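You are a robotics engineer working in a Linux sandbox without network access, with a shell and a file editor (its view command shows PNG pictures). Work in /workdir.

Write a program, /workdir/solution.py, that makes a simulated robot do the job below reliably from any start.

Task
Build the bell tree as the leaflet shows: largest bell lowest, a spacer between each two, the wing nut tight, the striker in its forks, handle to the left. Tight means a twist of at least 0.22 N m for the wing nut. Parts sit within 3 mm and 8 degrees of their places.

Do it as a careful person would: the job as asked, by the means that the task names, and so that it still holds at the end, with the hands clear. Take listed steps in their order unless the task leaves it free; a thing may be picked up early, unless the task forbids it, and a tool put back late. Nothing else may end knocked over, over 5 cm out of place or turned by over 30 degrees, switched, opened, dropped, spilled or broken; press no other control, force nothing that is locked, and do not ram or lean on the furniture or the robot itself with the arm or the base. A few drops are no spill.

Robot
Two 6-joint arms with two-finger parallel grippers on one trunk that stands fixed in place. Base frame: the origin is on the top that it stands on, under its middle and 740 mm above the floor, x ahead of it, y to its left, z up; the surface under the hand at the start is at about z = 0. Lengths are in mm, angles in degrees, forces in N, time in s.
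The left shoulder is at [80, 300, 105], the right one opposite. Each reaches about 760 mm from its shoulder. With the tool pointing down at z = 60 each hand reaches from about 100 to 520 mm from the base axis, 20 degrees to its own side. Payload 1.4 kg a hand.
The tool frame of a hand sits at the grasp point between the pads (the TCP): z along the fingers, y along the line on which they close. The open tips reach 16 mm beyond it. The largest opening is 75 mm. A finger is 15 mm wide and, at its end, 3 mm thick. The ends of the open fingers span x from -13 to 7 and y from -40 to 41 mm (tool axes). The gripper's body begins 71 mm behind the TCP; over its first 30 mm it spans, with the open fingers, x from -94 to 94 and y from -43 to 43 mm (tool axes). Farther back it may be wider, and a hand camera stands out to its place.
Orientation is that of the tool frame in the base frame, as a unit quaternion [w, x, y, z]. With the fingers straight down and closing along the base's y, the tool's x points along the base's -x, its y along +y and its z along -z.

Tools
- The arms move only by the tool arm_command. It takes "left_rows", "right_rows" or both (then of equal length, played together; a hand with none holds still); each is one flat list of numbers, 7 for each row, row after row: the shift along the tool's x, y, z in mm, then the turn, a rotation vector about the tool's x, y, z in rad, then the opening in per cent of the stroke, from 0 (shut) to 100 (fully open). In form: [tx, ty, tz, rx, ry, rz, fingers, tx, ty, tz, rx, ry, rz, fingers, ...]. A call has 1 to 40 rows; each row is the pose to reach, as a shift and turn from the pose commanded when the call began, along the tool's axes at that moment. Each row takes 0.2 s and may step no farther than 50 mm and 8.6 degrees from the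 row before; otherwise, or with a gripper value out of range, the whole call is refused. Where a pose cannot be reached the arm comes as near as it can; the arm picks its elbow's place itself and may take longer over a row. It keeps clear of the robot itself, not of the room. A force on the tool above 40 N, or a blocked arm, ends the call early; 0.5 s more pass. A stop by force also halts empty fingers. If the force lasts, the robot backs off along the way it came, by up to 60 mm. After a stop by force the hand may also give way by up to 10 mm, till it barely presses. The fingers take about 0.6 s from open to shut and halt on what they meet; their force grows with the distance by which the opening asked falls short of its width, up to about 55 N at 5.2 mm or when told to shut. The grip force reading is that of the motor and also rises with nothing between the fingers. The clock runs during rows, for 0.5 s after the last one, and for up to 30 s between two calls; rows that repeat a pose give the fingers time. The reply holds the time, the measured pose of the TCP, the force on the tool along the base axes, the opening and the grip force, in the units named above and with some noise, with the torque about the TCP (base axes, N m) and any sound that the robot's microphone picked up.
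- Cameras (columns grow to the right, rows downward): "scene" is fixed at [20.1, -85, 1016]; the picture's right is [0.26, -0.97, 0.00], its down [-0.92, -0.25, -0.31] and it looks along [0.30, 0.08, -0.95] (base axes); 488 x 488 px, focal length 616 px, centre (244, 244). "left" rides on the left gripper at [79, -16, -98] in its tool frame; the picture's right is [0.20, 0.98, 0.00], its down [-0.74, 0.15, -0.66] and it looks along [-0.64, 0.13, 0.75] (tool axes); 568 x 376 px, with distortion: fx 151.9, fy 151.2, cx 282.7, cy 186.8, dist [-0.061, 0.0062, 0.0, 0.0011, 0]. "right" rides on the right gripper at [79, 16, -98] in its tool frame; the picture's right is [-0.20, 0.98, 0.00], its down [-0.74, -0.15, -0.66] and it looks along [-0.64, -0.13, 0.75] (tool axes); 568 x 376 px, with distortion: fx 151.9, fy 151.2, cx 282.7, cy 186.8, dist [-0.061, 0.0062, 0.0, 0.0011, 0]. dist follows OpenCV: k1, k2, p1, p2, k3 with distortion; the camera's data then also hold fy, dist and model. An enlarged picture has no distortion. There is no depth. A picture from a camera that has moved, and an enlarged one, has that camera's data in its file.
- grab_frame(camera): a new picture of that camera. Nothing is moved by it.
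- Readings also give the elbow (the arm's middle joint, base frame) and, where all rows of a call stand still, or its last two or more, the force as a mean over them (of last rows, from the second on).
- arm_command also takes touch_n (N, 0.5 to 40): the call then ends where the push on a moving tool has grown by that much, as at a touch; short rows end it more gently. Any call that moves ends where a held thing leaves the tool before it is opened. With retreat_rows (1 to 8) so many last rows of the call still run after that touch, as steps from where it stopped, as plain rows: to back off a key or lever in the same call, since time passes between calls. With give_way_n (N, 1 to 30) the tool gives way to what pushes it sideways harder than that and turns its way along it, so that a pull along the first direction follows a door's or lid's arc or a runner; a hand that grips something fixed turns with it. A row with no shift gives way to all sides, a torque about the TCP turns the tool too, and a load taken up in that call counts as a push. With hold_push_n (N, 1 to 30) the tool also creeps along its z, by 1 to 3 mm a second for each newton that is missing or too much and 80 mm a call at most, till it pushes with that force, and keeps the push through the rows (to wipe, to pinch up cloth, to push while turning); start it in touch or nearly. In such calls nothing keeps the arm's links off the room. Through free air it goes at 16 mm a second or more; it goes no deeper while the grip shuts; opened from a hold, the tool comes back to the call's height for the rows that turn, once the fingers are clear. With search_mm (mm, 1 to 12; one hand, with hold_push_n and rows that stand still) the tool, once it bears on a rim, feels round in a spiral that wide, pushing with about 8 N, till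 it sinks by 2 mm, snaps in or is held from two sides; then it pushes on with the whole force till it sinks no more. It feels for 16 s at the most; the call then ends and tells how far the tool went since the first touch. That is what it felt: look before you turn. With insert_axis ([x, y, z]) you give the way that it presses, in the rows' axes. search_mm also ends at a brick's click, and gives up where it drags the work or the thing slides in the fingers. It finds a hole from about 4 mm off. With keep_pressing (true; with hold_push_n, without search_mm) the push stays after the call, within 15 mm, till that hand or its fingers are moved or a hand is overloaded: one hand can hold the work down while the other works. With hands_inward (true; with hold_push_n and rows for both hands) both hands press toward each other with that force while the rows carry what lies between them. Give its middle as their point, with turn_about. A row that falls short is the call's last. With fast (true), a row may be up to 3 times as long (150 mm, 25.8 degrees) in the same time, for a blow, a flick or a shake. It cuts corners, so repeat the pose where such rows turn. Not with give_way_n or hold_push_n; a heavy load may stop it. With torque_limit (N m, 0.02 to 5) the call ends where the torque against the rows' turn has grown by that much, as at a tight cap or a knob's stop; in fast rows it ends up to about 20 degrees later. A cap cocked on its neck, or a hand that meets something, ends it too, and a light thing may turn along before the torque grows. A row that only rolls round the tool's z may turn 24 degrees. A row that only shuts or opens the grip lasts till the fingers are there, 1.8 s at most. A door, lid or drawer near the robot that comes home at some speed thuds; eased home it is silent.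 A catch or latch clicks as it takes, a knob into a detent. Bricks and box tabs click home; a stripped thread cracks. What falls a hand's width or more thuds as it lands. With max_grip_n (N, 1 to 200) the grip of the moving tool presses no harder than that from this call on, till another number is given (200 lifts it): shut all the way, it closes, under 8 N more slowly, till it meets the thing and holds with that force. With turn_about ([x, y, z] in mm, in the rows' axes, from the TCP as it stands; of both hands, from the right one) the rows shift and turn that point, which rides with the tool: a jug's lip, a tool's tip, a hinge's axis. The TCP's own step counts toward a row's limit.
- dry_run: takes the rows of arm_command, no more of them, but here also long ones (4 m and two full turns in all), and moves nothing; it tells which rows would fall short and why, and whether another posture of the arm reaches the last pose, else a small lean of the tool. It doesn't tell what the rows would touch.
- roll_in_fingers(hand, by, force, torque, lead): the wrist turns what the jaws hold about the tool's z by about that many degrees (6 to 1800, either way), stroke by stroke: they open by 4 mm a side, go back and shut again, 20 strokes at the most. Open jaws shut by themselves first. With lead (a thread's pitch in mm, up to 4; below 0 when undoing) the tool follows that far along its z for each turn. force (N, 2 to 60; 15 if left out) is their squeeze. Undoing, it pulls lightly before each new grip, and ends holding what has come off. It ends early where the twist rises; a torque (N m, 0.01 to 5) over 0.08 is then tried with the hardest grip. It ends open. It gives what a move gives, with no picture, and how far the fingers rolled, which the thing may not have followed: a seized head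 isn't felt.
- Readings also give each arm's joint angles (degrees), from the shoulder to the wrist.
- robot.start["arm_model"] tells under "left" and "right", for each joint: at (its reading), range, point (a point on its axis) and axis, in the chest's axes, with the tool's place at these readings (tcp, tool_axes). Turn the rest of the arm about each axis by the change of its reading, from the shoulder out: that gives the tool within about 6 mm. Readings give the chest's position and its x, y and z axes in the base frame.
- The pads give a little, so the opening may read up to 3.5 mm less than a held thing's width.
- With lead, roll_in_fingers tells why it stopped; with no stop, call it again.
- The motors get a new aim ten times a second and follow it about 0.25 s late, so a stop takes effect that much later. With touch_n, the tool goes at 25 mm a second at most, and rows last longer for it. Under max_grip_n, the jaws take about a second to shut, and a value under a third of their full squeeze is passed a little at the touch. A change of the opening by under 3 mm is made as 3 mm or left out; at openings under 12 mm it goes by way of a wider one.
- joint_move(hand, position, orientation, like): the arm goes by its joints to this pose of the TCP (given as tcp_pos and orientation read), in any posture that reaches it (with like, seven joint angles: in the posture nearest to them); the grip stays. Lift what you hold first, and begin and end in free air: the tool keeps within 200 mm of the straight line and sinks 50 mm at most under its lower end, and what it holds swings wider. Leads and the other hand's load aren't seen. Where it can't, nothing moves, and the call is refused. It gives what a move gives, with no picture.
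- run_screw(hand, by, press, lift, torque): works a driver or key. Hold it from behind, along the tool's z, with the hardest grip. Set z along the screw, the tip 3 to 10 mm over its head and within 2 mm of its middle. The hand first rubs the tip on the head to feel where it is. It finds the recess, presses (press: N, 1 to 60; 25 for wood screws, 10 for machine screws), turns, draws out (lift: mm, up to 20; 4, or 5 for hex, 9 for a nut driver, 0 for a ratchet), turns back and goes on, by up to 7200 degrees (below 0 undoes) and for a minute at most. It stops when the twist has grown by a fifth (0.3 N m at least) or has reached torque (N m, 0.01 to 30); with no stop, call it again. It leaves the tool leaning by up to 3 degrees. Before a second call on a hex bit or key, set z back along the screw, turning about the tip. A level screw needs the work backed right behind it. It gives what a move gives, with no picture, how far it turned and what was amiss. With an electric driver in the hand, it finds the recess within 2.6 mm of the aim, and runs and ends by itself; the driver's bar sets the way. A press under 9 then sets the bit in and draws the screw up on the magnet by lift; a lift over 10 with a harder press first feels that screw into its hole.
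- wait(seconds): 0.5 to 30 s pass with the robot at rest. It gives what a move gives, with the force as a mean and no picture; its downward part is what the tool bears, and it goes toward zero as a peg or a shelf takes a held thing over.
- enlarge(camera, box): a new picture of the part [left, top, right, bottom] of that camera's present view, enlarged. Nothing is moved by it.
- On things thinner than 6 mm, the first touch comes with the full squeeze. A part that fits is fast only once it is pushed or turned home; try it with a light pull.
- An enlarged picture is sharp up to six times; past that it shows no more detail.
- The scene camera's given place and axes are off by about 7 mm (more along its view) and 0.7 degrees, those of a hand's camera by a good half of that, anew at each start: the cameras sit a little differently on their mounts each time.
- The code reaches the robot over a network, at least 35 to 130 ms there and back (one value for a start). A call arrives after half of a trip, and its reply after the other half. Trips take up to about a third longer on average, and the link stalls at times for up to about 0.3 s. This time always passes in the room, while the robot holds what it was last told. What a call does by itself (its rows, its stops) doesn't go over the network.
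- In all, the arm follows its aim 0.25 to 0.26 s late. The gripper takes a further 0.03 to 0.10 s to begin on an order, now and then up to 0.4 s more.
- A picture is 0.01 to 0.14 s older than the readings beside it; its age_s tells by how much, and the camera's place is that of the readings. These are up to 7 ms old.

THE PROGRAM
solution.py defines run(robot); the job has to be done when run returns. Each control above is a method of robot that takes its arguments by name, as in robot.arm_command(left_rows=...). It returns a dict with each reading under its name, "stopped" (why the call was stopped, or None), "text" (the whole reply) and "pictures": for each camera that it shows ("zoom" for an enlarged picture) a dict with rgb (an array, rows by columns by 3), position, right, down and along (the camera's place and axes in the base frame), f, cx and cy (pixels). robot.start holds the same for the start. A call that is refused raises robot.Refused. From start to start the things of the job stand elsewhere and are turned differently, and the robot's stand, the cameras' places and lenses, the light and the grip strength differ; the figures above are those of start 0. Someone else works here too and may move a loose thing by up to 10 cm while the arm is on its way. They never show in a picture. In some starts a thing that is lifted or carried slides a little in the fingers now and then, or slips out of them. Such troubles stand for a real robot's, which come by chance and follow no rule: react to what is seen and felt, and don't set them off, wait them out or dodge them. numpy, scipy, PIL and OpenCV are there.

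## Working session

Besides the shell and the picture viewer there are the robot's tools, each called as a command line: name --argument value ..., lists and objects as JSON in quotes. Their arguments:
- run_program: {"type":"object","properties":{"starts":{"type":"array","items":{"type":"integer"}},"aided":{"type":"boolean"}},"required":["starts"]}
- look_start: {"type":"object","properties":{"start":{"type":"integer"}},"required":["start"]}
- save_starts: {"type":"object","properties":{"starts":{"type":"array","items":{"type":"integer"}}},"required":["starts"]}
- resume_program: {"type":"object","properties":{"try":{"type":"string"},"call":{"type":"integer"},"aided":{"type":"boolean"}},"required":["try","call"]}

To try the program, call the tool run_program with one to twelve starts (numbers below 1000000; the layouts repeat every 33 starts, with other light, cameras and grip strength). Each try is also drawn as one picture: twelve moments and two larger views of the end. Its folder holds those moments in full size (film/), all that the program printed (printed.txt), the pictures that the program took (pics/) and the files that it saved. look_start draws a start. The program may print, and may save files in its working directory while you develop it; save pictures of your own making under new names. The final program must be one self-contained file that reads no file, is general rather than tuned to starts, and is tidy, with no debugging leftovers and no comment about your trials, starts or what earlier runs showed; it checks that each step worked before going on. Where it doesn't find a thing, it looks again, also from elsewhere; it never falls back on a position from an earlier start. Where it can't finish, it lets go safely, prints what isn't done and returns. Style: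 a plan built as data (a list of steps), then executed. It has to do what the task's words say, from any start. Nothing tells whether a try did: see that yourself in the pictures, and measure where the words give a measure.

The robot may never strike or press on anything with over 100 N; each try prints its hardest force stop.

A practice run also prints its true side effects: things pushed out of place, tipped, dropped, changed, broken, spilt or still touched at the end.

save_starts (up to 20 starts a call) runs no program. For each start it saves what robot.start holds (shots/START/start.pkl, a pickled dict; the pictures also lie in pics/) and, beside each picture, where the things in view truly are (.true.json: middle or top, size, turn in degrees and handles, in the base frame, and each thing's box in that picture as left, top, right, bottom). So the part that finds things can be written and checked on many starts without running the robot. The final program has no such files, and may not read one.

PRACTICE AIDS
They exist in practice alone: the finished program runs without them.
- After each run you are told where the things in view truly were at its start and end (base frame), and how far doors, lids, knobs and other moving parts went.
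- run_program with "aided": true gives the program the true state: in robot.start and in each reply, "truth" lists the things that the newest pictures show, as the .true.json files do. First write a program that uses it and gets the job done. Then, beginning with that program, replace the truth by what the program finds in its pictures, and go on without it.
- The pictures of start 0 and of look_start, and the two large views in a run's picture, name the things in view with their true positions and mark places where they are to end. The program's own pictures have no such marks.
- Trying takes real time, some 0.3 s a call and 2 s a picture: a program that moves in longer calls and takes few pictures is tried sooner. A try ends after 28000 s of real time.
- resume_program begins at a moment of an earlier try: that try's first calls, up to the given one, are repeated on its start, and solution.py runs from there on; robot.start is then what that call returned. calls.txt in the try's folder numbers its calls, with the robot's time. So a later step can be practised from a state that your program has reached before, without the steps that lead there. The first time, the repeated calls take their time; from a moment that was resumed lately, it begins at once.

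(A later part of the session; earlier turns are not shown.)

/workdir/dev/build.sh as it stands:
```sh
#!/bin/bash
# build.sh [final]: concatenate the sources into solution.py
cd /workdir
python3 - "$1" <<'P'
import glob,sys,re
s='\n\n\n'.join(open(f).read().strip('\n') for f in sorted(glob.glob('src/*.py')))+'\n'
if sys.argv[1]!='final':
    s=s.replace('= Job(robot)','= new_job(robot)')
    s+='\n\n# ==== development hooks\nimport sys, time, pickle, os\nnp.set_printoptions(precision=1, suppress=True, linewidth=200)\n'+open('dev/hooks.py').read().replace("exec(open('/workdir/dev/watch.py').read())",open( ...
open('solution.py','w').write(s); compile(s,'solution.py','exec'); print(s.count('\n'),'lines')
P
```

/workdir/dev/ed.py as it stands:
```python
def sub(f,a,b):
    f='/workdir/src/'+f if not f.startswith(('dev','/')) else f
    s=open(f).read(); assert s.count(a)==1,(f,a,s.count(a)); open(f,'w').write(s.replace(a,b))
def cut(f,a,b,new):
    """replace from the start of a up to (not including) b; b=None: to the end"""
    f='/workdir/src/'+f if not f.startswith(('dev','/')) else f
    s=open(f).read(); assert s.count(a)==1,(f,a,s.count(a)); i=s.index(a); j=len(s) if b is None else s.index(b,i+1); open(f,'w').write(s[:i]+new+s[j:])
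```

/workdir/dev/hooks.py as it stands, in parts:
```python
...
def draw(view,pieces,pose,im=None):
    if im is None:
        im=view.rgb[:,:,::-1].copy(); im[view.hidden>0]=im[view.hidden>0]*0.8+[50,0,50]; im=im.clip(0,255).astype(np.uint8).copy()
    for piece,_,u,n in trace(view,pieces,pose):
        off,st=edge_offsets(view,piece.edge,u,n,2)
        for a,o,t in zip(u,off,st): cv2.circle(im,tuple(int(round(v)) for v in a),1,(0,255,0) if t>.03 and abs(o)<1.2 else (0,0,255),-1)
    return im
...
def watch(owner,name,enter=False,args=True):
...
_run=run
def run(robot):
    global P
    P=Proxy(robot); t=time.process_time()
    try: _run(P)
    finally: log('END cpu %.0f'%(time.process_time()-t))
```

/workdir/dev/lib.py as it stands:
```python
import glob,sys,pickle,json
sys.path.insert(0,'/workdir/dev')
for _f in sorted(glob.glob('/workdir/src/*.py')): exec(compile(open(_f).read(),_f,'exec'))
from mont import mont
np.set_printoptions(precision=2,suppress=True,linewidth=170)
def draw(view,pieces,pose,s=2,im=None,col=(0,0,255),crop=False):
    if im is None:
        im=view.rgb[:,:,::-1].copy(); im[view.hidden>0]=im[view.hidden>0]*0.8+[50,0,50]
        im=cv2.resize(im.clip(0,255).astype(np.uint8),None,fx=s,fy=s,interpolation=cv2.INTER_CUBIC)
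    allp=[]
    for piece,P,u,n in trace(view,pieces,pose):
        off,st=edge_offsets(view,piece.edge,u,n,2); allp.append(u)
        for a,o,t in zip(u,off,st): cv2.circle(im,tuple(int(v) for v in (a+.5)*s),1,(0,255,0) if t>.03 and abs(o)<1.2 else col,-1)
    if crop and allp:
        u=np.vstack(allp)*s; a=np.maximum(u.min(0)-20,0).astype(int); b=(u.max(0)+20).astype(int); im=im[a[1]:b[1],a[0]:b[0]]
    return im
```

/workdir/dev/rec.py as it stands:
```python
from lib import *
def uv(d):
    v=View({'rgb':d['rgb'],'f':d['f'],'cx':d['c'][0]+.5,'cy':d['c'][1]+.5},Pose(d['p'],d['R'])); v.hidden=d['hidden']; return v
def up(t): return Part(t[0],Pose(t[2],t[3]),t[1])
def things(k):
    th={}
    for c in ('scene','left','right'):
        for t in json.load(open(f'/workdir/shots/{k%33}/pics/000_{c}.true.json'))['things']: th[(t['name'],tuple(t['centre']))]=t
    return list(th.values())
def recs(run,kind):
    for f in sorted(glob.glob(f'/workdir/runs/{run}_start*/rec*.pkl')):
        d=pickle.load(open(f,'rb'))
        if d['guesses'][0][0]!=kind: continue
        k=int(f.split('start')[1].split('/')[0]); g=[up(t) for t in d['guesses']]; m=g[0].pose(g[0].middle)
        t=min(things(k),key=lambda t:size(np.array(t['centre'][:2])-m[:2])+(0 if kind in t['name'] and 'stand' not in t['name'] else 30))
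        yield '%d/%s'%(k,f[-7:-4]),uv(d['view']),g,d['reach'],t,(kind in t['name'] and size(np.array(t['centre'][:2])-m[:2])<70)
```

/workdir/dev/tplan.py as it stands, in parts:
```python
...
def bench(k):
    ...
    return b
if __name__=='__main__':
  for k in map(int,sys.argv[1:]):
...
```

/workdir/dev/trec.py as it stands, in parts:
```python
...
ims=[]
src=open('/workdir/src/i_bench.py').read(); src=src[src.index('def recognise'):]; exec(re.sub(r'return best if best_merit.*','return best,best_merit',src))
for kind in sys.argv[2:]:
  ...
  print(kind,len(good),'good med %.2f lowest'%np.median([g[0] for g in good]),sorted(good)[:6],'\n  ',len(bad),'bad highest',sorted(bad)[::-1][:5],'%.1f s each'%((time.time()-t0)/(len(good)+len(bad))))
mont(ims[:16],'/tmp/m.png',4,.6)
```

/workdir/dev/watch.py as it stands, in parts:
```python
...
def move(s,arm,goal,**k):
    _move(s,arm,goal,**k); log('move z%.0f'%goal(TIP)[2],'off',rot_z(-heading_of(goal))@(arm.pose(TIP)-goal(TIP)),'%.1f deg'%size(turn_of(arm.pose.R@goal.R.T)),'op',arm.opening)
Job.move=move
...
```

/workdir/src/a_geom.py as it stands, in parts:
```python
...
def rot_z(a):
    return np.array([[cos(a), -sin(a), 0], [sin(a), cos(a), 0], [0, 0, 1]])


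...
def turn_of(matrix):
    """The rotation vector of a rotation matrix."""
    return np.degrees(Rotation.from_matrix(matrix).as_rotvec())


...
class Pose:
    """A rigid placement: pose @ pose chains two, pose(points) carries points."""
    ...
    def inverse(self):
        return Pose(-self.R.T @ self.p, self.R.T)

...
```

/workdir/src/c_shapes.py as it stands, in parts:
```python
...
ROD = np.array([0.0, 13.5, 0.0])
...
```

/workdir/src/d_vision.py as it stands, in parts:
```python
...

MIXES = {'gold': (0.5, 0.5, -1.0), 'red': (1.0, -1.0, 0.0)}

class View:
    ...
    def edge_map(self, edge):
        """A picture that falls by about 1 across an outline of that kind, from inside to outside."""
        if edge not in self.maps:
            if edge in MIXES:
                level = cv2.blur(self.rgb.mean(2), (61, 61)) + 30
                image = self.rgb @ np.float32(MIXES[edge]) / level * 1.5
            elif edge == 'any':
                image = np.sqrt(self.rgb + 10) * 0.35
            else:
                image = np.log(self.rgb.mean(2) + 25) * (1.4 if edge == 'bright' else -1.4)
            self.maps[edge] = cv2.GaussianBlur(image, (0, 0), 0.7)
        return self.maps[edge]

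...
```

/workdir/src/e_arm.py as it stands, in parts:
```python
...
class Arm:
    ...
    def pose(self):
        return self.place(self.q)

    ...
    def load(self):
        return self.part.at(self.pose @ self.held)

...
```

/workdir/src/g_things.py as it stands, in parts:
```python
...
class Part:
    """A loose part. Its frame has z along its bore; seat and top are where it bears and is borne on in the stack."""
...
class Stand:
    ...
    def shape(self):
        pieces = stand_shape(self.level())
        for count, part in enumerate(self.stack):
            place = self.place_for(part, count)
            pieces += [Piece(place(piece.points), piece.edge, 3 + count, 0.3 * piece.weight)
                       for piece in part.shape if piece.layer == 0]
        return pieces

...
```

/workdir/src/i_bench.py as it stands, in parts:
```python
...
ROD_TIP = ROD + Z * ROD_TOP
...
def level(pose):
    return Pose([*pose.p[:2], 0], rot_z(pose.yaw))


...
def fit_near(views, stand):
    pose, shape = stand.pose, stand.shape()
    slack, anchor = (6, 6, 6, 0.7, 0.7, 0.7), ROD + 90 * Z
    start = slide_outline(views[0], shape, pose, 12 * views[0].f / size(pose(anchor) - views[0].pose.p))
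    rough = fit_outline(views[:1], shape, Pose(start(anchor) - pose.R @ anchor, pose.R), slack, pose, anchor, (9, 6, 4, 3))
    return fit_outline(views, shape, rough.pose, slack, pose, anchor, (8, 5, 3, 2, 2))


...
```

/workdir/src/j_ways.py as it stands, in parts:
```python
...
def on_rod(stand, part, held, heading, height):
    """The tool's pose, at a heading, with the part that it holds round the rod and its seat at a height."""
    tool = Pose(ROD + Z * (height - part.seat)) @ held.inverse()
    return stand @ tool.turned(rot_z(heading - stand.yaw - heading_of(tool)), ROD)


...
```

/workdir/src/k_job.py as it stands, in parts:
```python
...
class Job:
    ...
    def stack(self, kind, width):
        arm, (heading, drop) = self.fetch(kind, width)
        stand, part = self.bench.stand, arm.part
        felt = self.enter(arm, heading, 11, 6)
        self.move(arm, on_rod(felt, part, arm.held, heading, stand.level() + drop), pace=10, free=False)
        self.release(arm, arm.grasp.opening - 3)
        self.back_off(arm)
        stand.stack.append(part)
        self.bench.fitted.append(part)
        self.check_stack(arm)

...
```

```bash
cd /workdir && python3 - <<'E'
import sys; sys.path.insert(0,'dev')
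from ed import *
sub('k_job.py',"""        self.move(arm, on_rod(felt, part, arm.held, heading, stand.level() + drop), pace=10, free=False)
""","""        for height in np.arange(160, stand.level() + drop, -8):
            self.move(arm, on_rod(felt, part, arm.held, heading, height), pace=10, free=False)
            if felt.inverse()(arm.load().pose(part.seat * Z))[2] > height + 25:
                raise SystemExit
        raise SystemExit
""")
sub('dev/watch.py',"'op',arm.opening)","'op',arm.opening,*(['seat',s.bench.stand.pose.inverse()(arm.load().pose(arm.part.seat*Z))-ROD] if arm.part and not k.get('free',1) else []),'F',np.array(arm.reply[arm.hand+'_ft_force']))")
sub('dev/hooks.py',"    try: _run(P)\n","    try: _run(P)\n    except SystemExit: pass\n")
E
dev/build.sh; ls runs/024_start9/snap* runs/024_start10/snap*; cat > dev/res.sh <<'E'
#!/bin/bash
# res.sh RUN_startK CALL
printf '/workdir/runs/%s/snap%04d.pkl' $1 $2 > /workdir/dev/resume.txt; ls $(cat /workdir/dev/resume.txt)
E
chmod +x dev/res.sh; grep STEP runs/024_start9/log.txt;  grep STEP runs/024_start10/log.txt
```

```text
2179 lines
runs/024_start10/snap0000.pkl
runs/024_start10/snap0008.pkl
runs/024_start10/snap0014.pkl
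runs/024_start10/snap0037.pkl
runs/024_start10/snap0060.pkl
runs/024_start10/snap0188.pkl
runs/024_start10/snap0217.pkl
runs/024_start10/snap0328.pkl
runs/024_start10/snap0350.pkl
runs/024_start10/snap0406.pkl
runs/024_start10/snap0471.pkl
runs/024_start10/snap0500.pkl
runs/024_start10/snap0576.pkl
runs/024_start10/snap0618.pkl
runs/024_start10/snap0653.pkl
runs/024_start9/snap0000.pkl
runs/024_start9/snap0008.pkl
runs/024_start9/snap0014.pkl
runs/024_start9/snap0039.pkl
runs/024_start9/snap0058.pkl
runs/024_start9/snap0090.pkl
0 0s STEP raise the hands
8 12s STEP find the stand
14 15s STEP learn where the hands truly are
39 65s STEP find the parts
58 80s STEP put the 96 mm bell on the rod
90 125s STEP put a spacer on the 96 mm bell
0 0s STEP raise the hands
8 12s STEP find the stand
14 15s STEP learn where the hands truly are
37 60s STEP find the parts
60 88s STEP put the 96 mm bell on the rod
188 304s STEP put a spacer on the 96 mm bell
217 343s STEP put the 88 mm bell on the rod
328 509s STEP put a spacer on the 88 mm bell
350 545s STEP put the 80 mm bell on the rod
406 626s STEP put a spacer on the 80 mm bell
471 711s STEP put the 72 mm bell on the rod
500 755s STEP put a spacer on the 72 mm bell
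576 852s STEP put the 64 mm bell on the rod
618 904s STEP put a spacer on the 64 mm bell
653 952s STEP put the 56 mm bell on the rod
```

```bash
cd /workdir && dev/res.sh 024_start9 90
```

```text
/workdir/runs/024_start9/snap0090.pkl
```

resume_program --try "024_start9" --call 90

```text
start 9: the program ran to its end; ended at 296 s after 104 calls; force stops 0; side effects: bt spacer2 is still touched; picture: runs/025_start9/film.png
truly, at the start (base frame, mm): bell tree stand middle [336.0, 4.0, 89.0], turned -12.0 degrees; cup bell middle [404.0, -166.0, 18.0], turned -105.0 degrees; spacer middle [193.0, 156.0, 5.0], turned -117.0 degrees; cup bell middle [435.0, 331.0, 17.0], turned -88.0 degrees; spacer middle [193.0, 110.0, 5.0], turned -87.0 degrees; cup bell middle [306.0, -299.0, 16.0], turned -82.0 degrees; spacer middle [211.0, 237.0, 5.0], turned -122.0 degrees; cup bell middle [426.0, 188.0, 15.0], turned -161.0 degrees; spacer middle [125.0, 208.0, 5.0], turned -70.0 degrees; cup bell middle [480.0, -303.0, 14.0], turned -35.0 degrees; spacer middle [310.0, 371.0, 5.0], turned -117.0 degrees; cup bell middle [296.0, -198.0, 13.0], turned -89.0 degrees; striker middle [173.0, -99.0, 7.0], turned -75.0 degrees; wing nut middle [308.0, 162.0, 11.0], turned -85.0 degrees; leaflet middle [623.0, 51.0, 133.0], turned -96.0 degrees
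truly, at the end (base frame, mm): bell tree stand middle [336.0, 4.0, 89.0], turned -12.0 degrees; cup bell middle [340.0, 17.0, 44.0], turned -92.0 degrees; spacer middle [193.0, 156.0, 5.0], turned -117.0 degrees; cup bell middle [435.0, 331.0, 17.0], turned -88.0 degrees; spacer middle [340.0, 17.0, 81.0], turned -55.0 degrees; cup bell middle [306.0, -299.0, 16.0], turned -82.0 degrees; cup bell middle [426.0, 188.0, 15.0], turned -161.0 degrees; spacer middle [125.0, 208.0, 5.0], turned -70.0 degrees; cup bell middle [480.0, -303.0, 14.0], turned -35.0 degrees; spacer middle [310.0, 371.0, 5.0], turned -117.0 degrees; cup bell middle [296.0, -198.0, 13.0], turned -89.0 degrees; striker middle [173.0, -99.0, 7.0], turned -75.0 degrees; wing nut middle [308.0, 162.0, 11.0], turned -85.0 degrees; leaflet middle [623.0, 51.0, 133.0], turned -96.0 degrees
```

```bash
cd /workdir && d=$(ls -d runs/* | tail -1); echo $d; sed -n '/> enter/,$p' $d/log.txt | cut -c1-170
```

```text
runs/025_start9
160 251s > enter left -84.79 11 6
163 257s   refit spacer moved [-0.5  0.   0.8] turn [-0.1  0.4  0.2] 1.00/45
163 257s  sight_held -> True 1.00/30 1.00/45 
165 257s  sight_near -> <[343.9   2.2   0.7] y-13 t1> 0.74/358 0.74/358 
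165 257s   rod tip off [1.1 0.1 0.5] [-0.6 -0.2 -0.4]
172 265s  move z187 off [-0.  -0.6  0.9] 0.2 deg op 17.00 F [-3.   2.4 -2.9]
173 267s  move z172 off [ 0.4 -0.1 10. ] 1.3 deg op 17.00 seat [  1.2  -0.2 177.5] F [1.8 0.2 4.3]
176 271s  move z187 off [-0.1 -0.1  0.4] 0.2 deg op 17.00 F [0.1 0.5 0.9]
177 272s  move z172 off [ 1.7  1.1 10.2] 1.9 deg op 17.00 seat [  3.7  -3.8 177.7] F [ 3.2 -0.7  5. ]
181 277s  move z187 off [-0.8  0.1 -0.2] 0.1 deg op 17.00 F [ 1.1 -0.8  0.6]
182 279s  move z172 off [ 0.4 -0.9  4. ] 0.3 deg op 17.00 seat [ -0.4   2.2 171.5] F [2.6 0.3 1.5]
182 279s enter -> <[342.8   4.5   0.6] y-13 t1>  
182 279s ENTERED spacer<[195.7 113.3   0.9] y0 t0> left h-85 lean 40 felt-seen [-2.3 -0.9 -0. ] calls 22
183 280s move z165 off [ 0.2 -0.   2.7] 0.2 deg op 17.00 seat [ -0.3   2.  163.2] F [ 3.8 -3.   2.5]
184 282s move z157 off [ 0.1 -0.5  2.3] 0.3 deg op 17.00 seat [ -0.7   1.8 154.8] F [ 2.9 -1.3  0.6]
185 283s move z149 off [ 0.  -0.8  2.5] 0.3 deg op 17.00 seat [ -1.    1.7 147.1] F [ 2.7 -1.5  2.6]
186 284s move z141 off [ 0.  -1.   2.9] 0.3 deg op 17.00 seat [ -1.2   1.6 139.4] F [ 3.3 -1.2  1.9]
187 286s move z133 off [-0.1 -1.2  2.9] 0.3 deg op 17.00 seat [ -1.3   1.6 131.4] F [ 2.6 -1.   2. ]
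188 287s move z125 off [-0.3 -0.8  4.8] 0.1 deg op 17.00 seat [ -1.    1.8 125.4] F [ 3.3 -1.5  1.7]
189 289s move z117 off [-0.5 -0.8  2.7] 0.4 deg op 17.00 seat [ -1.    1.9 115.2] F [-0.4  0.6  1.3]
190 290s move z109 off [-0.3 -1.4  3.7] 0.4 deg op 17.00 seat [ -1.5   1.4 108.3] F [-0.6  0.6  1.5]
191 292s move z101 off [-0.5 -1.2  2.6] 0.7 deg op 17.00 seat [-1.3  1.7 99.1] F [0.4 0.  1.1]
192 293s move z93 off [-0.7 -1.4  2.3] 0.5 deg op 17.00 seat [-1.5  1.7 90.8] F [-0.6 -0.4  1.5]
193 295s move z85 off [-0.9 -1.4  2. ] 0.6 deg op 17.00 seat [-1.5  1.9 82.5] F [-0.1  0.8  1.1]
194 296s move z77 off [-1.2 -1.7  2.5] 0.7 deg op 17.00 seat [-1.8  2.  75. ] F [-0.2 -0.3  0.7]
194 296s END cpu 42
```

```bash
cd /workdir && d=$(ls -d runs/* | tail -1); sed -n '1,/> enter/p' $d/log.txt | cut -c1-150 | head -40; echo; sed -n '/STEP put the 96/,/> enter/p' runs/024_start10/log.txt | cut -c1-150 | grep -v refit | head -50
```

```text
90 0s STEP put a spacer on the 96 mm bell
90 0s > take spacer<[215.5 238.1  -4.3] y-0 t0> left lean 40 turned 30 at [0.  0.  4.5]
94 145s   inspect -> spacer<[211.2 238.4   1.3] y-0 t1> 1.00/51 1.00/79 
94 145s  confirm left spacer<[211.2 238.4   1.3] y-0 t1> -> True  
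95 147s  move z28 off [-1.2  3.2 -2.5] 0.9 deg op 38.00 F [1.3 0.2 1.3]
97 149s  move z11 off [ 0.4 -0.4 -1. ] 0.5 deg op 38.00 F [ 0.7 -2.8  0.9]
98 149s  refit spacer moved [ 0.3  2.  -0.1] turn [0.3 0.6 0. ] 0.94/73
104 156s  move z6 off [-0.2 -0.4  0.2] 0.2 deg op 38.00 F [-1.6  0.9 -0.4]
106 159s  move z53 off [ 0.1  0.9 -1.1] 0.1 deg op 16.80 F [ 0.4  0.2 -1.1]
107 159s   refit spacer moved [ 1.8  0.3 -1.2] turn [-1.5  0.2  1.5] 1.00/51
107 159s  sight_held -> True 1.00/50 0.94/73 1.00/35 1.00/51 
107 159s > put_down left
110 170s  move z18 off [ 0.5  0.6 -1.6] 0.4 deg op 16.80 F [ 2.  -0.3  0.7]
111 171s  move z-0 off [6.7 0.1 6.8] 2.0 deg op 16.60 seat [-61.9 245.    1.1] F [-0.9  0.7  5.6]
114 175s  move z51 off [ 0.9  0.5 -1.1] 0.5 deg op 37.50 F [ 1.   0.9 -1.3]
115 175s   inspect -> spacer<[338.6 269.1   1.8] y-36 t1> 1.00/50 1.00/74 
115 175s  confirm left spacer<[338.6 269.1   1.8] y-36 t1> -> True  
115 175s > take spacer<[338.6 269.1   1.8] y-36 t1> left lean 45 turned 15 at [0.  0.  4.5]
117 188s   inspect -> spacer<[338.2 270.3   0.8] y-36 t1> 1.00/51 0.99/79 
117 188s  confirm left spacer<[338.2 270.3   0.8] y-36 t1> -> True  
118 189s  move z28 off [-1.6  0.2 -1.3] 0.6 deg op 37.50 F [ 0.5 -0.1  1.7]
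121 193s  move z11 off [ 0.3  0.8 -0.5] 0.5 deg op 37.50 F [-0.1  1.2 -1.6]
122 193s  refit spacer moved [ 0.1 -1.9  0.4] turn [ 0.1  0.8 -0. ] 0.94/72
125 196s  move z6 off [-0.5  0.6 -0.4] 0.3 deg op 37.70 F [-2.5  0.5  0.1]
127 199s  move z51 off [-1.4 -2.6 -0.4] 0.5 deg op 17.50 F [ 0.2  0.4 -2.7]
128 199s   refit spacer moved [ 0.7  0.2 -0.8] turn [ 0.5  0.4 -0.5] 0.98/47
128 199s  sight_held -> True 1.00/51 0.94/72 1.00/32 0.98/47 
128 199s > put_down left
134 211s  move z17 off [-0.2 -1.2 -0.6] 0.3 deg op 17.50 F [ 1.   0.7 -1.8]
135 212s  move z-1 off [7.5 0.5 7. ] 2.0 deg op 17.50 seat [-61.  245.1   1.3] F [-0.5  0.2  3.8]
138 216s  move z50 off [ 3.1 -0.5  0.9] 0.8 deg op 38.40 F [-0.7 -1.8 -1.3]
139 216s   inspect -> spacer<[340.1 270.    1.6] y-21 t1> 1.00/50 0.99/75 
139 216s  confirm left spacer<[340.1 270.    1.6] y-21 t1> -> True  
139 216s > take spacer<[197.6 110.4  -2.3] y0 t0> left lean 40 turned 240 at [0.  0.  4.5]
142 233s   inspect -> spacer<[197.1 113.2   1. ] y-0 t1> 1.00/51 1.00/78 
142 233s  confirm left spacer<[197.1 113.2   1. ] y-0 t1> -> True  
143 234s  move z28 off [-0.6 -0.8 -2.4] 0.4 deg op 38.40 F [ 0.3 -0.1  0.2]
150 242s  move z11 off [-0.4  0.5  1.2] 0.2 deg op 38.40 F [-0.2  0.3  1.3]
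151 242s  refit spacer moved [-1.3  0.1 -0.2] turn [0.4 0.1 0. ] 1.00/77
157 248s  move z6 off [ 0.4  0.8 -0.1] 0.1 deg op 38.40 F [3.6 0.  0.7]

60 88s STEP put the 96 mm bell on the rod
60 88s > take 96 mm bell<[ 556.7 -159.8   -2.2] y0 t1> right lean 55 turned 30 at [ 0.   0.  30.5]
63 97s   inspect -> None 0.94/114 0.88/155 
63 97s  confirm right 96 mm bell<[ 556.7 -159.8   -2.2] y0 t1> -> False  
64 101s > scan right
66 101s  inspect -> 96 mm bell<[ 557.2 -159.9   -1. ] y-0 t0> 0.98/127 0.99/162 
66 101s scan -> view  
66 101s SURVEY 1 missing [] stand <[ 316.5 -185.3    0. ] y148 t0>
66 101s > take 96 mm bell<[ 557.2 -159.9   -1. ] y-0 t0> right lean 55 turned 30 at [ 0.   0.  30.5]
69 110s   inspect -> 96 mm bell<[ 554.8 -157.2    1.7] y0 t0> 0.95/115 0.88/152 
69 110s  confirm right 96 mm bell<[ 554.8 -157.2    1.7] y0 t0> -> True  
70 111s  move z56 off [-1.5 -0.6  4.4] 0.5 deg op 37.90
71 113s  move z38 off [-1.  -0.5  0.4] 0.3 deg op 37.90
75 116s  move z31 off [0.6 0.1 0.1] 0.3 deg op 37.90
77 119s  move z77 off [ -5.4   1.4 -12.6] 2.3 deg op 19.00
78 119s  sight_held -> True 0.94/105 0.82/169 0.99/102 0.80/164 
78 119s > put_down right
82 131s  move z44 off [ 0.9  0.1 -1.2] 0.7 deg op 19.00
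83 133s  move z26 off [2.1 2.  4.8] 0.9 deg op 19.00
86 137s  move z77 off [ 5.8  5.4 10.7] 2.9 deg op 37.90
87 137s   inspect -> 96 mm bell<[424.3 -56.3   0.7] y-41 t1> 0.98/118 0.91/175 
87 137s  confirm right 96 mm bell<[424.3 -56.3   0.7] y-41 t1> -> True  
87 137s > take 96 mm bell<[424.3 -56.3   0.7] y-41 t1> right lean 55 turned 150 at [ 0.   0.  30.5]
90 148s   inspect -> 96 mm bell<[421.8 -59.4  -1.2] y-41 t1> 0.96/120 0.89/160 
90 148s  confirm right 96 mm bell<[421.8 -59.4  -1.2] y-41 t1> -> True  
91 150s  move z53 off [ 0.1 -0.9 -1.6] 0.4 deg op 37.90
92 151s  move z35 off [-0.1 -1.4 -0.4] 0.3 deg op 37.90
96 155s  move z31 off [0.  0.3 0.8] 0.2 deg op 37.90
98 158s  move z76 off [-0.4  0.1 -9.3] 0.5 deg op 18.00
99 158s  sight_held -> True 0.92/101 0.83/171 0.96/99 0.79/162 
99 158s > put_down right
102 171s  move z45 off [ 0.9  1.  -0.6] 0.8 deg op 18.00
103 173s  move z27 off [ 1.7 -1.1  6.8] 1.0 deg op 18.00
106 177s  move z78 off [6.2 2.3 9.3] 2.9 deg op 37.90
107 177s   inspect -> 96 mm bell<[422.6 -59.4   0.6] y-162 t1> 0.99/120 0.90/174 
107 177s  confirm right 96 mm bell<[422.6 -59.4   0.6] y-162 t1> -> True  
107 177s > take 96 mm bell<[422.6 -59.4   0.6] y-162 t1> right lean 55 turned 165 at [ 0.   0.  30.5]
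110 187s   inspect -> 96 mm bell<[423.1 -62.    0.7] y-162 t0> 0.97/116 0.90/155 
110 187s  confirm right 96 mm bell<[423.1 -62.    0.7] y-162 t0> -> True  
111 188s  move z55 off [-1.  -1.4 -1. ] 0.5 deg op 37.90
113 191s  move z37 off [ 1.  -0.   0.7] 0.3 deg op 37.90
118 196s  move z32 off [ 0.  -0.6  0.3] 0.3 deg op 37.90
120 199s  move z78 off [-3.8 -3.8 -8. ] 1.6 deg op 19.00
121 199s  sight_held -> True 0.97/108 0.79/162 0.91/94 0.81/164 
121 199s > put_down right
125 209s  move z44 off [ 0.4  0.3 -0.1] 0.5 deg op 19.00
126 211s  move z26 off [1.  0.8 5. ] 0.4 deg op 19.00
129 215s  move z77 off [4.6 5.8 8.4] 2.2 deg op 37.90
130 215s   inspect -> None 0.97/117 0.88/165 
130 215s  confirm right 96 mm bell<[421.9 -59.7   0. ] y-176 t0> -> False  
```

```bash
cd /workdir && cat > dev/tnear.py <<'E'
from rec import *
def nears(runs,felt=True):
    for run in runs:
        for f in sorted(glob.glob(f'/workdir/runs/{run}_start*/near*.pkl')):
            d=pickle.load(open(f,'rb'))
            if felt!=('felt' in d): continue
            st=Stand(Pose(*d['stand'])); st.stack=[Part(k,Pose(),w) for k,w in d['stack']]
            yield f.split('start')[1].replace('/near',':')[:-4],[uv(v) for v in d['views']],st,d
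if __name__=='__main__':
    E=[]; ims=[]
    for name,views,st,d in nears(sys.argv[1].split(',')):
        f=fit_near(views,st); e=rot_z(-d['heading'])@(d['felt']-f.pose(ROD_TIP)); E.append(e)
        print('%-8s %-11s %s%d'%(name,d['part'],d['hand'][0],d['lean']),e[:2].round(1),'%.2f'%f.support,turn_of(f.pose.R@st.pose.R.T).round(1),(f.pose(ROD_TIP)-st.pose(ROD_TIP)).round(1))
        if name in sys.argv[2:]: ims+=[draw(v,st.shape(),f.pose,1.5) for v in views]
    print('mean',np.mean(E,0),'sd',np.std(E,0))
    if ims: cv2.imwrite('/tmp/m.png',np.vstack([np.hstack(ims[i:i+2]) for i in range(0,len(ims),2)]))
E
cd dev && python3 tnear.py 024
```

```text
10:0176  96 mm bell  r55 [ 0.2 -0.3] 0.91 [ 0.  -0.3 -0.3] [-0.7 -0.4  1.5]
10:0206  spacer      r40 [-0.2  0.7] 0.78 [-0.1 -0.6 -0.2] [-1.7 -1.3 -0.4]
10:0257  88 mm bell  r35 [-0.6  0.7] 0.74 [ 0.1 -0.5 -0.3] [ 0.2 -1.   0.6]
10:0273  88 mm bell  r35 [-0.9 -0.3] 0.74 [ 0.1 -0.5 -0.2] [ 1.3 -0.4  0.4]
10:0315  88 mm bell  r35 [-0.8  0.9] 0.74 [-0.1 -0.2 -0.2] [ 0.2 -1.8  0.2]
10:0342  spacer      r30 [-0.1 -0. ] 0.71 [ 0.1 -0.7 -0.3] [-0.5 -1.2 -0.4]
10:0392  80 mm bell  r40 [ 3.3 -0.4] 0.70 [-0.1 -1.   0.1] [-2.3  1.  -0.6]
10:0422  spacer      r25 [-1.5  2.4] 0.68 [ 0.4 -0.7  0.2] [-0.4 -1.1 -1.4]
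10:0486  72 mm bell  r30 [0.2 0.7] 0.66 [ 0.2 -0.9 -0.2] [-0.  -1.3 -0.3]
10:0527  spacer      r25 [-1.  -2.1] 0.58 [ 0.3 -0.7  0.6] [-1.3  0.1 -1.4]
10:0604  64 mm bell  r40 [-0.1 -1.1] 0.53 [-0.  -0.7 -0.3] [-0.4 -0.9 -0.1]
10:0641  spacer      r25 [-0.7  0.1] 0.58 [ 0.5 -0.6  0.3] [-0.9 -1.  -1.4]
10:0713  56 mm bell  r35 [-0.5  1.2] 0.55 [-0.1 -0.8 -0.2] [-0.7 -0.7  0.1]
14:0105  96 mm bell  r55 [-0.6 -0.8] 0.83 [-0.  -0.1 -0.3] [-1.5 -2.6 -0.5]
14:0173  spacer      r40 [-0.8  0.6] 0.76 [ 0.1  0.  -0.7] [-0.2 -4.3  1.5]
14:0187  spacer      r40 [ 0.5 -0.5] 0.76 [ 0.2  0.1 -0.3] [ 0.2 -3.8  1.4]
14:0222  88 mm bell  r50 [0.  0.4] 0.72 [-0.1 -0.  -0.5] [-1.4 -3.8  1.9]
14:0253  spacer      l40 [0.8 0.3] 0.70 [-0.2 -0.2  0.1] [-0.1  3.4  0.4]
14:0293  80 mm bell  r50 [ 1.7 -0.6] 0.75 [ 0.1 -0.  -0.1] [-3.  -1.6  2.4]
14:0324  spacer      l40 [ 1.1 -3.4] 0.60 [-0.5 -0.4 -0.2] [-0.8  3.1  0.9]
14:0413  72 mm bell  r40 [ 0.2 -0.9] 0.67 [ 0.1 -0.2  0.1] [-1.1 -2.2  0.9]
14:0453  spacer      l40 [ 0.5 -0.7] 0.54 [-0.4 -0.5 -0.2] [-0.5  2.6  1.1]
14:0494  64 mm bell  r50 [ 1.  -0.7] 0.60 [-0.1 -0.1 -0.4] [-2.7 -1.6  2.1]
14:0524  spacer      r30 [-0.2 -0.7] 0.53 [ 0.2 -0.3  0.4] [-0.8 -2.4  1.6]
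14:0556  56 mm bell  r35 [1.1 0.2] 0.59 [ 0.2 -0.3  0.3] [-2.3 -2.5  2.1]
6:0079   96 mm bell  r55 [-0.3 -0.7] 0.88 [0.1 0.1 0. ] [-1.   2.8 -0.1]
6:0096   96 mm bell  r55 [ 4.2 -1.5] 0.92 [ 0.  0. -0.] [-2.6  8.6  0.5]
6:0133   spacer      l40 [ 1.4 -0.9] 0.76 [-0.5  0.3 -3.5] [ 1.4  9.3 -0.3]
6:0170   88 mm bell  l35 [-3.9  1.4] 0.66 [-0.   0.  -3.9] [ 0.1  3.4 -3.9]
6:0268   spacer      l30 [-5.1 -0.5] 0.65 [-0.1  0.1 -3.7] [ 0.3  3.5 -3.5]
6:0328   80 mm bell  r40 [ 1.6 -1.7] 0.74 [ 0.1 -0.9 -3.3] [-4.5  9.4 -0.3]
6:0399   spacer      l30 [-2.9  0.3] 0.63 [-0.2  0.2 -3.5] [ 1.2  5.5 -3. ]
6:0445   72 mm bell  l30 [0.5 2.2] 0.69 [-0.4 -0.2 -3.8] [-1.8  7.  -1.3]
6:0498   spacer      r40 [-1.1 -0.1] 0.58 [-0.3  0.1 -2.2] [-2.3  9.6 -0.2]
6:0572   64 mm bell  r45 [-0.6  0.1] 0.62 [-0.2  0.3 -2. ] [-3.1  9.5  0.9]
6:0615   spacer      l30 [-5.1  1. ] 0.56 [ 0.   0.1 -2.8] [-0.2  3.7 -3.9]
6:0670   56 mm bell  r45 [-0.4 -0.2] 0.52 [-0.2  0.4 -0.6] [-3.4  9.3  1.2]
9:0077   96 mm bell  r55 [ 0.7 -1.3] 0.94 [-0.  -0.6 -0.2] [-0.5  1.1  2.4]
9:0113   spacer      l40 [ 0.1 -0.8] 0.77 [-0.3 -0.1 -0.2] [ 1.1  1.3 -0.7]
9:0128   spacer      l40 [1.1 0.4] 0.76 [-0.5 -0.2 -0.2] [ 0.2  0.1 -0.5]
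mean [-0.18 -0.18  0.  ] sd [1.78 1.09 0.01]
```

```bash
cd /workdir/dev && python3 tnear.py 024 6:0268 14:0524 > /dev/null
```

```text
(no output)
```

View /tmp/m.png

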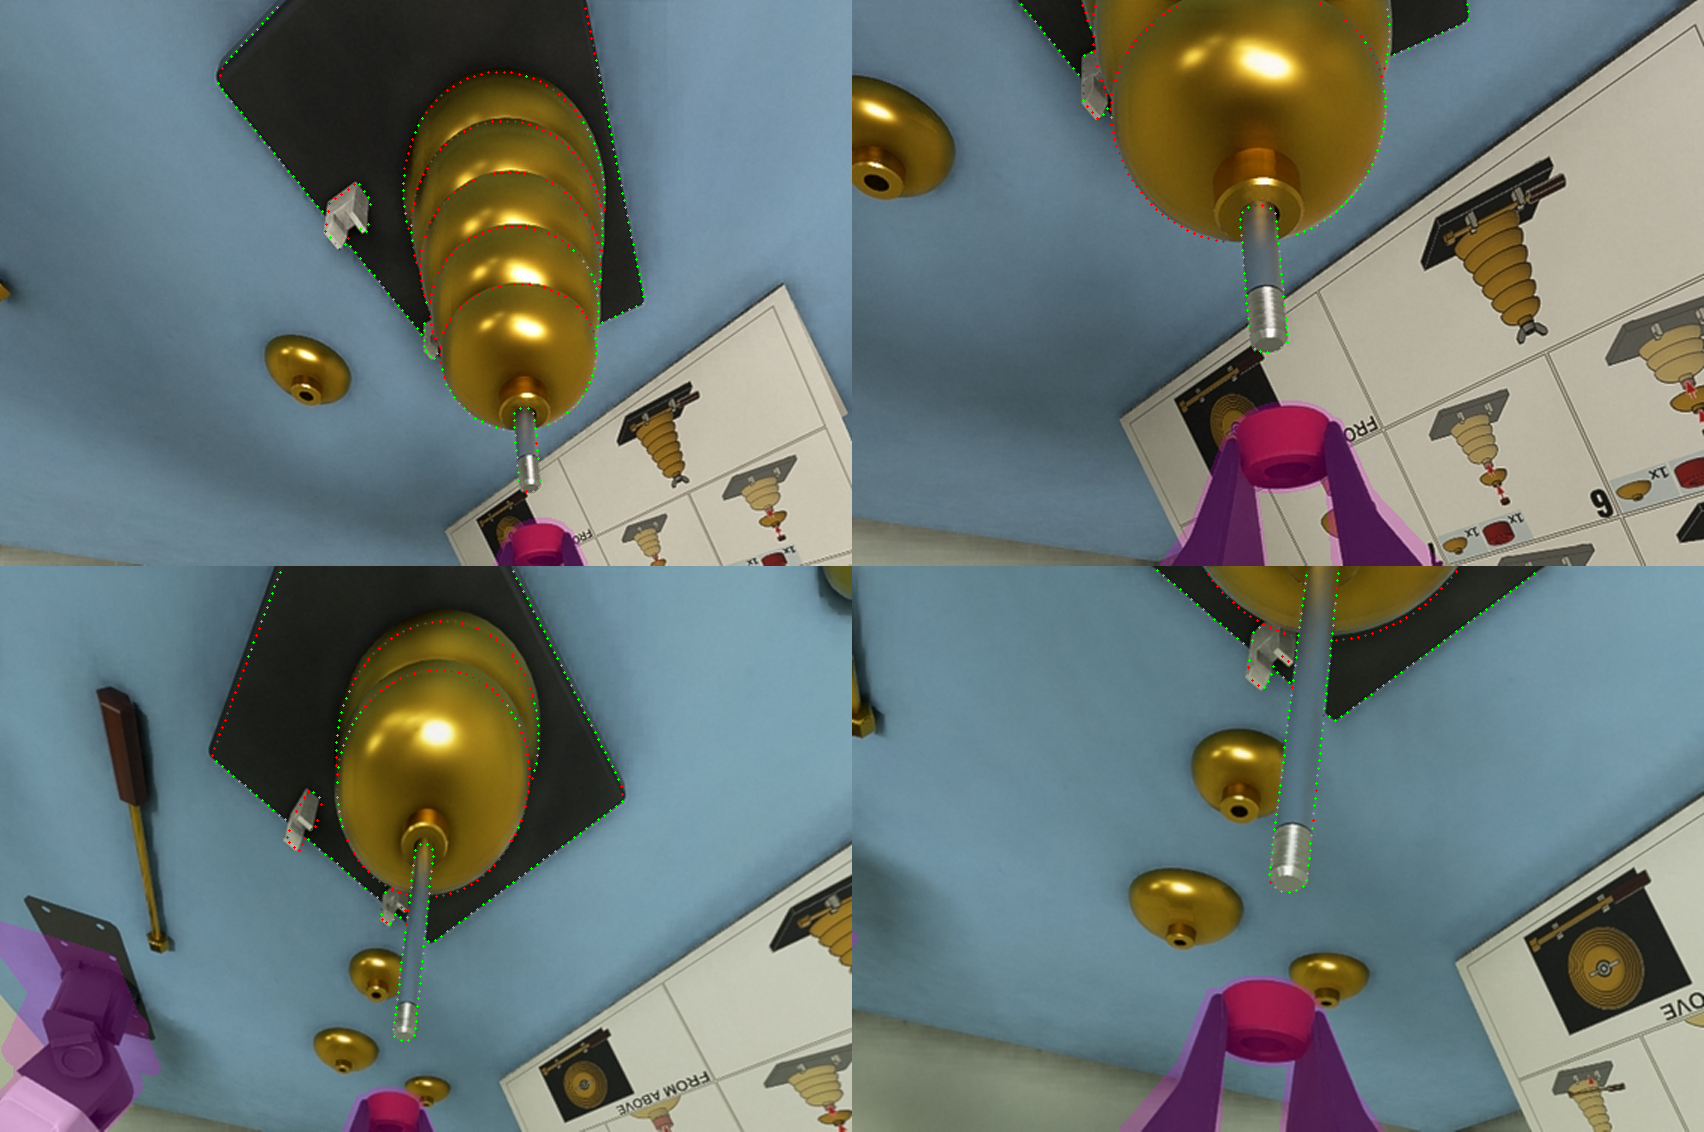

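```bash
cd /workdir && python3 - <<'E'
import sys; sys.path.insert(0,'dev')
from ed import *
cut('d_vision.py',"            if edge in MIXES:","            self.maps[edge] = cv2.G","""            level = cv2.blur(self.rgb.mean(2), (61, 61)) + 30
            image = self.rgb / level[..., None] * 2.2 if edge == 'any' else self.rgb @ np.float32(MIXES[edge]) / level * 1.5
""")
sub('d_vision.py',"MIXES = {'gold': (0.5, 0.5, -1.0), 'red': (1.0, -1.0, 0.0)}","MIXES = {'gold': (0.5, 0.5, -1.0), 'red': (1.0, -1.0, 0.0), 'bright': (0.33, 0.33, 0.33), 'dark': (-0.33, -0.33, -0.33)}")
E
cd dev; python3 tnear.py 024 | cut -c1-60 | tail -16; sed -i 's/Piece(place(piece.points), piece.edge, 3 + count, 0.3 \* piece.weight)/Piece(place(piece.points), '"'any'"', 3 + count, 0.3 * piece.weight)/' ../src/g_things.py;  python3 tnear.py 024 | cut -c1-60 | tail -16
```

```text
6:0079   96 mm bell  r55 [-0.  -0.7] 0.89 [0.1 0.1 0. ] [-1.
6:0096   96 mm bell  r55 [ 4.3 -1.5] 0.93 [ 0.  0. -0.] [-2.
6:0133   spacer      l40 [-0.2 -1.2] 0.74 [ 0.   0.3 -3.5] [
6:0170   88 mm bell  l35 [-3.6  1.4] 0.65 [-0.1  0.  -3.9] [
6:0268   spacer      l30 [-4.9 -0.5] 0.64 [-0.1  0.1 -3.7] [
6:0328   80 mm bell  r40 [ 0.8 -1.6] 0.71 [-0.1  0.2 -1.6] [
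6:0399   spacer      l30 [-2.7  0.3] 0.61 [-0.2  0.2 -3.5] [
6:0445   72 mm bell  l30 [0.7 2.3] 0.70 [-0.5 -0.3 -3.8] [-1
6:0498   spacer      r40 [-0.7 -0.2] 0.57 [-0.3  0.  -2.1] [
6:0572   64 mm bell  r45 [-0.5  0. ] 0.62 [-0.2  0.3 -1.9] [
6:0615   spacer      l30 [-3.9  1.3] 0.52 [-0.5 -0.1 -2.6] [
6:0670   56 mm bell  r45 [-0.3 -0.3] 0.53 [-0.3  0.4 -0.8] [
9:0077   96 mm bell  r55 [ 0.7 -1.3] 0.94 [-0.1 -0.6 -0.2] [
9:0113   spacer      l40 [ 0.4 -0.8] 0.77 [-0.4 -0.1 -0.2] [
9:0128   spacer      l40 [1.5 0.4] 0.76 [-0.5 -0.2 -0.2] [ 0
mean [-0.09 -0.17 -0.16] sd [1.67 1.1  0.44]
6:0079   96 mm bell  r55 [-0.  -0.7] 0.89 [0.1 0.1 0. ] [-1.
6:0096   96 mm bell  r55 [ 4.3 -1.5] 0.93 [ 0.  0. -0.] [-2.
6:0133   spacer      l40 [ 0.7 -1.1] 0.83 [-0.2  0.3 -3.5] [
6:0170   88 mm bell  l35 [-0.5  1.8] 0.84 [-0.2  0.1 -4. ] [
6:0268   spacer      l30 [-1.   0.1] 0.90 [-0.5  0.1 -3.7] [
6:0328   80 mm bell  r40 [ 1.4 -1.7] 0.88 [ 0.1 -0.8 -3.4] [
6:0399   spacer      l30 [0.9 0.9] 0.87 [-0.6  0.1 -3.5] [ 0
6:0445   72 mm bell  l30 [1.  2.3] 0.90 [-0.5 -0.3 -3.8] [-2
6:0498   spacer      r40 [-1.  -0.2] 0.79 [-0.3  0.2 -1.9] [
6:0572   64 mm bell  r45 [-0.1  0. ] 0.77 [-0.2  0.3 -1.6] [
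6:0615   spacer      l30 [-0.4  1.7] 0.84 [-0.6  0.1 -3.8] [
6:0670   56 mm bell  r45 [ 0.4 -0.3] 0.66 [-0.1  0.2 -0.9] [
9:0077   96 mm bell  r55 [ 0.7 -1.3] 0.94 [-0.1 -0.6 -0.2] [
9:0113   spacer      l40 [ 0.6 -0.7] 0.83 [-0.4 -0.1 -0.2] [
9:0128   spacer      l40 [1.6 0.4] 0.85 [-0.6 -0.2 -0.3] [ 0
mean [ 0.61 -0.14 -0.5 ] sd [1.07 1.14 0.91]
```

```bash
cd /workdir && python3 - <<'E'
import sys; sys.path.insert(0,'dev')
from ed import *
sub('i_bench.py',"(6, 6, 6, 0.7, 0.7, 0.7)","(6, 6, 6, 0.7, 0.7, 2)")
sub('g_things.py',"0.3 * piece.weight","0.6")
E
cd dev; python3 tnear.py 024,025 | cut -c1-90
```

```text
10:0176  96 mm bell  r55 [ 0.5 -0.4] 0.97 [-0.1 -0.6 -0.2] [-1.  -0.3  0.4]
10:0206  spacer      r40 [0.  0.6] 0.89 [-0.1 -0.6 -0.2] [-1.9 -1.3 -0.3]
10:0257  88 mm bell  r35 [0.7 0.6] 0.91 [ 0.1 -0.9 -0.4] [-1.  -1.   0.2]
10:0273  88 mm bell  r35 [ 0.3 -0.4] 0.89 [ 0.2 -0.9 -0.4] [ 0.1 -0.4  0. ]
10:0315  88 mm bell  r35 [0.6 0.7] 0.90 [-0.1 -0.7 -0.4] [-1.2 -1.7 -0.2]
10:0342  spacer      r30 [ 0.1 -0.1] 0.95 [ 0.1 -0.8 -0.3] [-0.7 -1.2 -0.3]
10:0392  80 mm bell  r40 [ 2.3 -0.3] 0.92 [ 0.  -0.7 -0. ] [-1.3  0.7 -0.2]
10:0422  spacer      r25 [-0.6  2.3] 0.90 [ 0.3 -0.7 -0. ] [-1.3 -1.3 -0.9]
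10:0486  72 mm bell  r30 [1.  0.6] 0.93 [ 0.2 -1.1 -0.1] [-0.8 -1.4 -0. ]
10:0527  spacer      r25 [ 0.2 -2.2] 0.89 [ 0.3 -0.9  0.4] [-2.4 -0.3 -1.3]
10:0604  64 mm bell  r40 [ 0.5 -1.2] 0.94 [-0.1 -0.9 -0.4] [-1.  -0.8 -0.2]
10:0641  spacer      r25 [0.3 0. ] 0.84 [ 0.4 -0.7  0.1] [-1.9 -1.3 -0.7]
10:0713  56 mm bell  r35 [-0.2  1.1] 0.89 [-0.1 -0.9 -0.2] [-1.1 -0.7  0.3]
14:0105  96 mm bell  r55 [-0.6 -0.8] 0.85 [ 0.2  0.2 -0.2] [-1.6 -2.7  1.2]
14:0173  spacer      r40 [0.4 0.5] 0.87 [ 0.1 -0.1 -0.3] [-1.3 -4.   2. ]
14:0187  spacer      r40 [ 1.4 -0.6] 0.86 [ 0.1 -0.  -0.1] [-0.7 -3.6  1.7]
14:0222  88 mm bell  r50 [1.4 0.2] 0.81 [-0.2 -0.2 -0.4] [-2.6 -3.4  2.3]
14:0253  spacer      l40 [2.1 0.5] 0.86 [-0.4 -0.4  0.1] [-1.   4.3  0.6]
14:0293  80 mm bell  r50 [ 2.2 -0.6] 0.85 [ 0.1 -0.2 -0.1] [-3.5 -1.4  2.5]
14:0324  spacer      l40 [ 1.9 -3.3] 0.82 [-0.6 -0.5 -0.3] [-1.4  3.7  1. ]
14:0413  72 mm bell  r40 [ 1.3 -1.1] 0.84 [ 0.  -0.5  0.1] [-2.3 -2.   1. ]
14:0453  spacer      l40 [ 2.2 -0.5] 0.86 [-0.6 -0.9 -0.3] [-1.8  3.8  0.8]
14:0494  64 mm bell  r50 [ 1.9 -0.8] 0.83 [-0.1 -0.4  0.2] [-3.5 -1.1  1.9]
14:0524  spacer      r30 [ 1. -1.] 0.91 [ 0.2 -0.4  0.1] [-2.  -2.3  2.3]
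14:0556  56 mm bell  r35 [1.  0.1] 0.90 [ 0.2 -0.3  0.3] [-2.3 -2.3  2.1]
6:0079   96 mm bell  r55 [-0.  -0.7] 0.89 [0.1 0.1 0. ] [-1.2  2.8  0. ]
6:0096   96 mm bell  r55 [ 4.2 -1.5] 0.94 [ 0.1  0.  -0. ] [-2.7  8.6  0.5]
6:0133   spacer      l40 [ 1.7 -0.9] 0.87 [-0.6  0.3 -3.6] [ 1.4  9.6 -0.2]
6:0170   88 mm bell  l35 [0.8 1.9] 0.87 [-0.6 -0.  -4.1] [-1.1  7.9 -0.8]
6:0268   spacer      l30 [-0.7  0.1] 0.90 [-0.6  0.  -3.8] [-1.1  7.8 -0.8]
6:0328   80 mm bell  r40 [ 1.1 -1.7] 0.89 [ 0.  -0.8 -3.5] [-3.9  9.5 -0. ]
6:0399   spacer      l30 [1.2 1. ] 0.89 [-0.7  0.  -3.6] [-0.   9.5 -0.6]
6:0445   72 mm bell  l30 [1.1 2.3] 0.90 [-0.5 -0.3 -3.9] [-2.1  7.5 -0.9]
6:0498   spacer      r40 [-0.3 -0.1] 0.76 [-0.  -0.4 -3.4] [-3.2  9.4  0.1]
6:0572   64 mm bell  r45 [-1.5  0.1] 0.85 [-0.2 -0.1 -3.3] [-2.2  9.7 -0.6]
6:0615   spacer      l30 [-0.3  1.7] 0.84 [-0.6  0.  -3.9] [-1.7  8.4 -0.9]
6:0670   56 mm bell  r45 [-0.9 -0.3] 0.78 [ 0.1 -0.2 -3.3] [-3.   9.4  0.8]
9:0077   96 mm bell  r55 [ 0.8 -1.3] 0.94 [-0.1 -0.6 -0.2] [-0.6  1.1  2.5]
9:0113   spacer      l40 [ 0.8 -0.7] 0.84 [-0.5 -0.2 -0.2] [ 0.9  1.9 -0.4]
9:0128   spacer      l40 [1.7 0.5] 0.86 [-0.6 -0.2 -0.3] [ 0.1  0.6 -0.3]
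9:0165   spacer      l40 [-1.6 -0.8] 0.82 [-0.7 -0.3 -0.4] [1.  0.8 0.8]
mean [ 0.73 -0.15 -0.35] sd [1.12 1.13 0.93]
```

```bash
cd /workdir && awk '$1>=312 && $1<=379' runs/024_start14/log.txt | cut -c1-130 | grep -v "> "; echo;  awk '$1>=410 && $1<=465' runs/024_start10/log.txt | cut -c1-130 | grep -v "> "
```

```text
312 419s  move z27 off [1.4 0.2 0.7] 0.4 deg op 38.20
315 423s  move z9 off [ 0.1  0.  -0.1] 0.3 deg op 38.20
316 423s  refit spacer moved [-0.1 -0.9 -0.8] turn [-0.3  0.6  0. ] 0.99/75
317 424s  move z3 off [0.4 0.3 0.6] 0.1 deg op 38.20
319 427s  move z49 off [-0.6  0.7 -2.2] 0.2 deg op 16.50
320 427s   refit spacer moved [1.  0.1 0. ] turn [-0.2  0.2  0.1] 1.00/52
322 432s   refit spacer moved [-0.1  0.1  0.4] turn [ 0.2  0.6 -0.3] 1.00/51
324 432s   rod tip off [-0.8  3.1  0.9] [-0.5 -0.4 -0.2]
331 440s  move z189 off [-1.  -0.7 -0.6] 0.5 deg op 16.50
332 442s  move z174 off [-0.3  0.7  6.3] 1.0 deg op 16.50
339 449s  move z189 off [ 0.3 -0.4  1.7] 0.4 deg op 16.50
340 451s  move z174 off [ 2.  -0.6 11. ] 1.9 deg op 16.50
342 453s  move z189 off [-0.2 -0.3 -0.4] 0.1 deg op 16.50
343 455s  move z174 off [ 2.5 -0.9  8.1] 1.4 deg op 16.50
350 462s  move z189 off [ 0.8 -0.7 -2.3] 0.3 deg op 16.50
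351 464s  move z174 off [ 1.7 -0.5 10.9] 1.9 deg op 16.50
358 472s  move z189 off [-1.7  0.4  1.7] 0.2 deg op 16.50
359 474s  move z174 off [ 3.2 -0.2 10.6] 1.8 deg op 16.50
366 481s  move z189 off [-0.  -0.4  0.7] 0.3 deg op 16.50
367 483s  move z174 off [ 1.   0.  10.9] 1.4 deg op 16.50
372 488s  move z189 off [-0.3  0.2 -0.4] 0.4 deg op 16.50
373 490s  move z174 off [ 0.9  0.2 10.5] 1.4 deg op 16.50
375 492s  move z189 off [-0.  -0.1  0.5] 0.4 deg op 16.50
376 494s  move z174 off [ 1.5  0.1 11. ] 1.4 deg op 16.50
378 496s  move z189 off [ 0.1 -0.1 -0.4] 0.2 deg op 16.50
379 498s  move z174 off [-0.3 -0.9  1.3] 0.2 deg op 16.50

410 640s  move z25 off [0.1 0.1 0.2] 0.1 deg op 37.90
411 641s  move z8 off [-0.1 -0.3 -1.2] 0.2 deg op 37.90
412 641s  refit spacer moved [-0.2 -1.1 -0.2] turn [-0.2  0.1 -0. ] 1.00/86
415 644s  move z3 off [ 0.2 -0.2 -0.4] 0.3 deg op 37.90
417 647s  move z47 off [0.9 0.5 0.9] 0.3 deg op 16.60
418 647s   refit spacer moved [-1.2  0.7  0.1] turn [-0.2 -0.   0.1] 1.00/48
420 652s   refit spacer moved [ 0.3  0.1 -0.6] turn [-0.1  0.2  0.2] 1.00/48
422 652s   rod tip off [-0.4 -1.1 -1.4] [ 0.4 -0.7  0.2]
429 660s  move z183 off [ 0.5 -0.1  1. ] 0.3 deg op 16.60
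430 662s  move z168 off [ 0.9  0.4 11.1] 2.3 deg op 16.60
436 668s  move z183 off [ 0.3 -0.4  0. ] 0.1 deg op 16.60
437 670s  move z168 off [ 0.2 -0.9 11.1] 2.3 deg op 16.60
441 675s  move z183 off [ 0.3 -0.1 -0. ] 0.4 deg op 16.60
442 677s  move z168 off [-0.4  0.1 10.5] 2.0 deg op 16.60
444 679s  move z183 off [ 0.3  0.7 -0.1] 0.4 deg op 16.60
445 681s  move z168 off [-0.1  0.8 11. ] 1.9 deg op 16.60
450 686s  move z183 off [ 0.2 -0.6  0.2] 0.2 deg op 16.60
451 688s  move z168 off [-1.4 -0.7 10.6] 1.5 deg op 16.60
455 693s  move z183 off [-0.6 -0.3 -0. ] 0.3 deg op 16.60
456 694s  move z168 off [-0.8  0.  10.9] 1.6 deg op 16.60
461 700s  move z183 off [ 0.7 -0.5  0.2] 0.2 deg op 16.60
462 702s  move z168 off [-0.4  0.1 10.8] 1.9 deg op 16.60
464 704s  move z183 off [-0.4 -0.5 -0.2] 0.5 deg op 16.60
465 706s  move z168 off [-0.  -0.1 -0.7] 0.3 deg op 16.60
```

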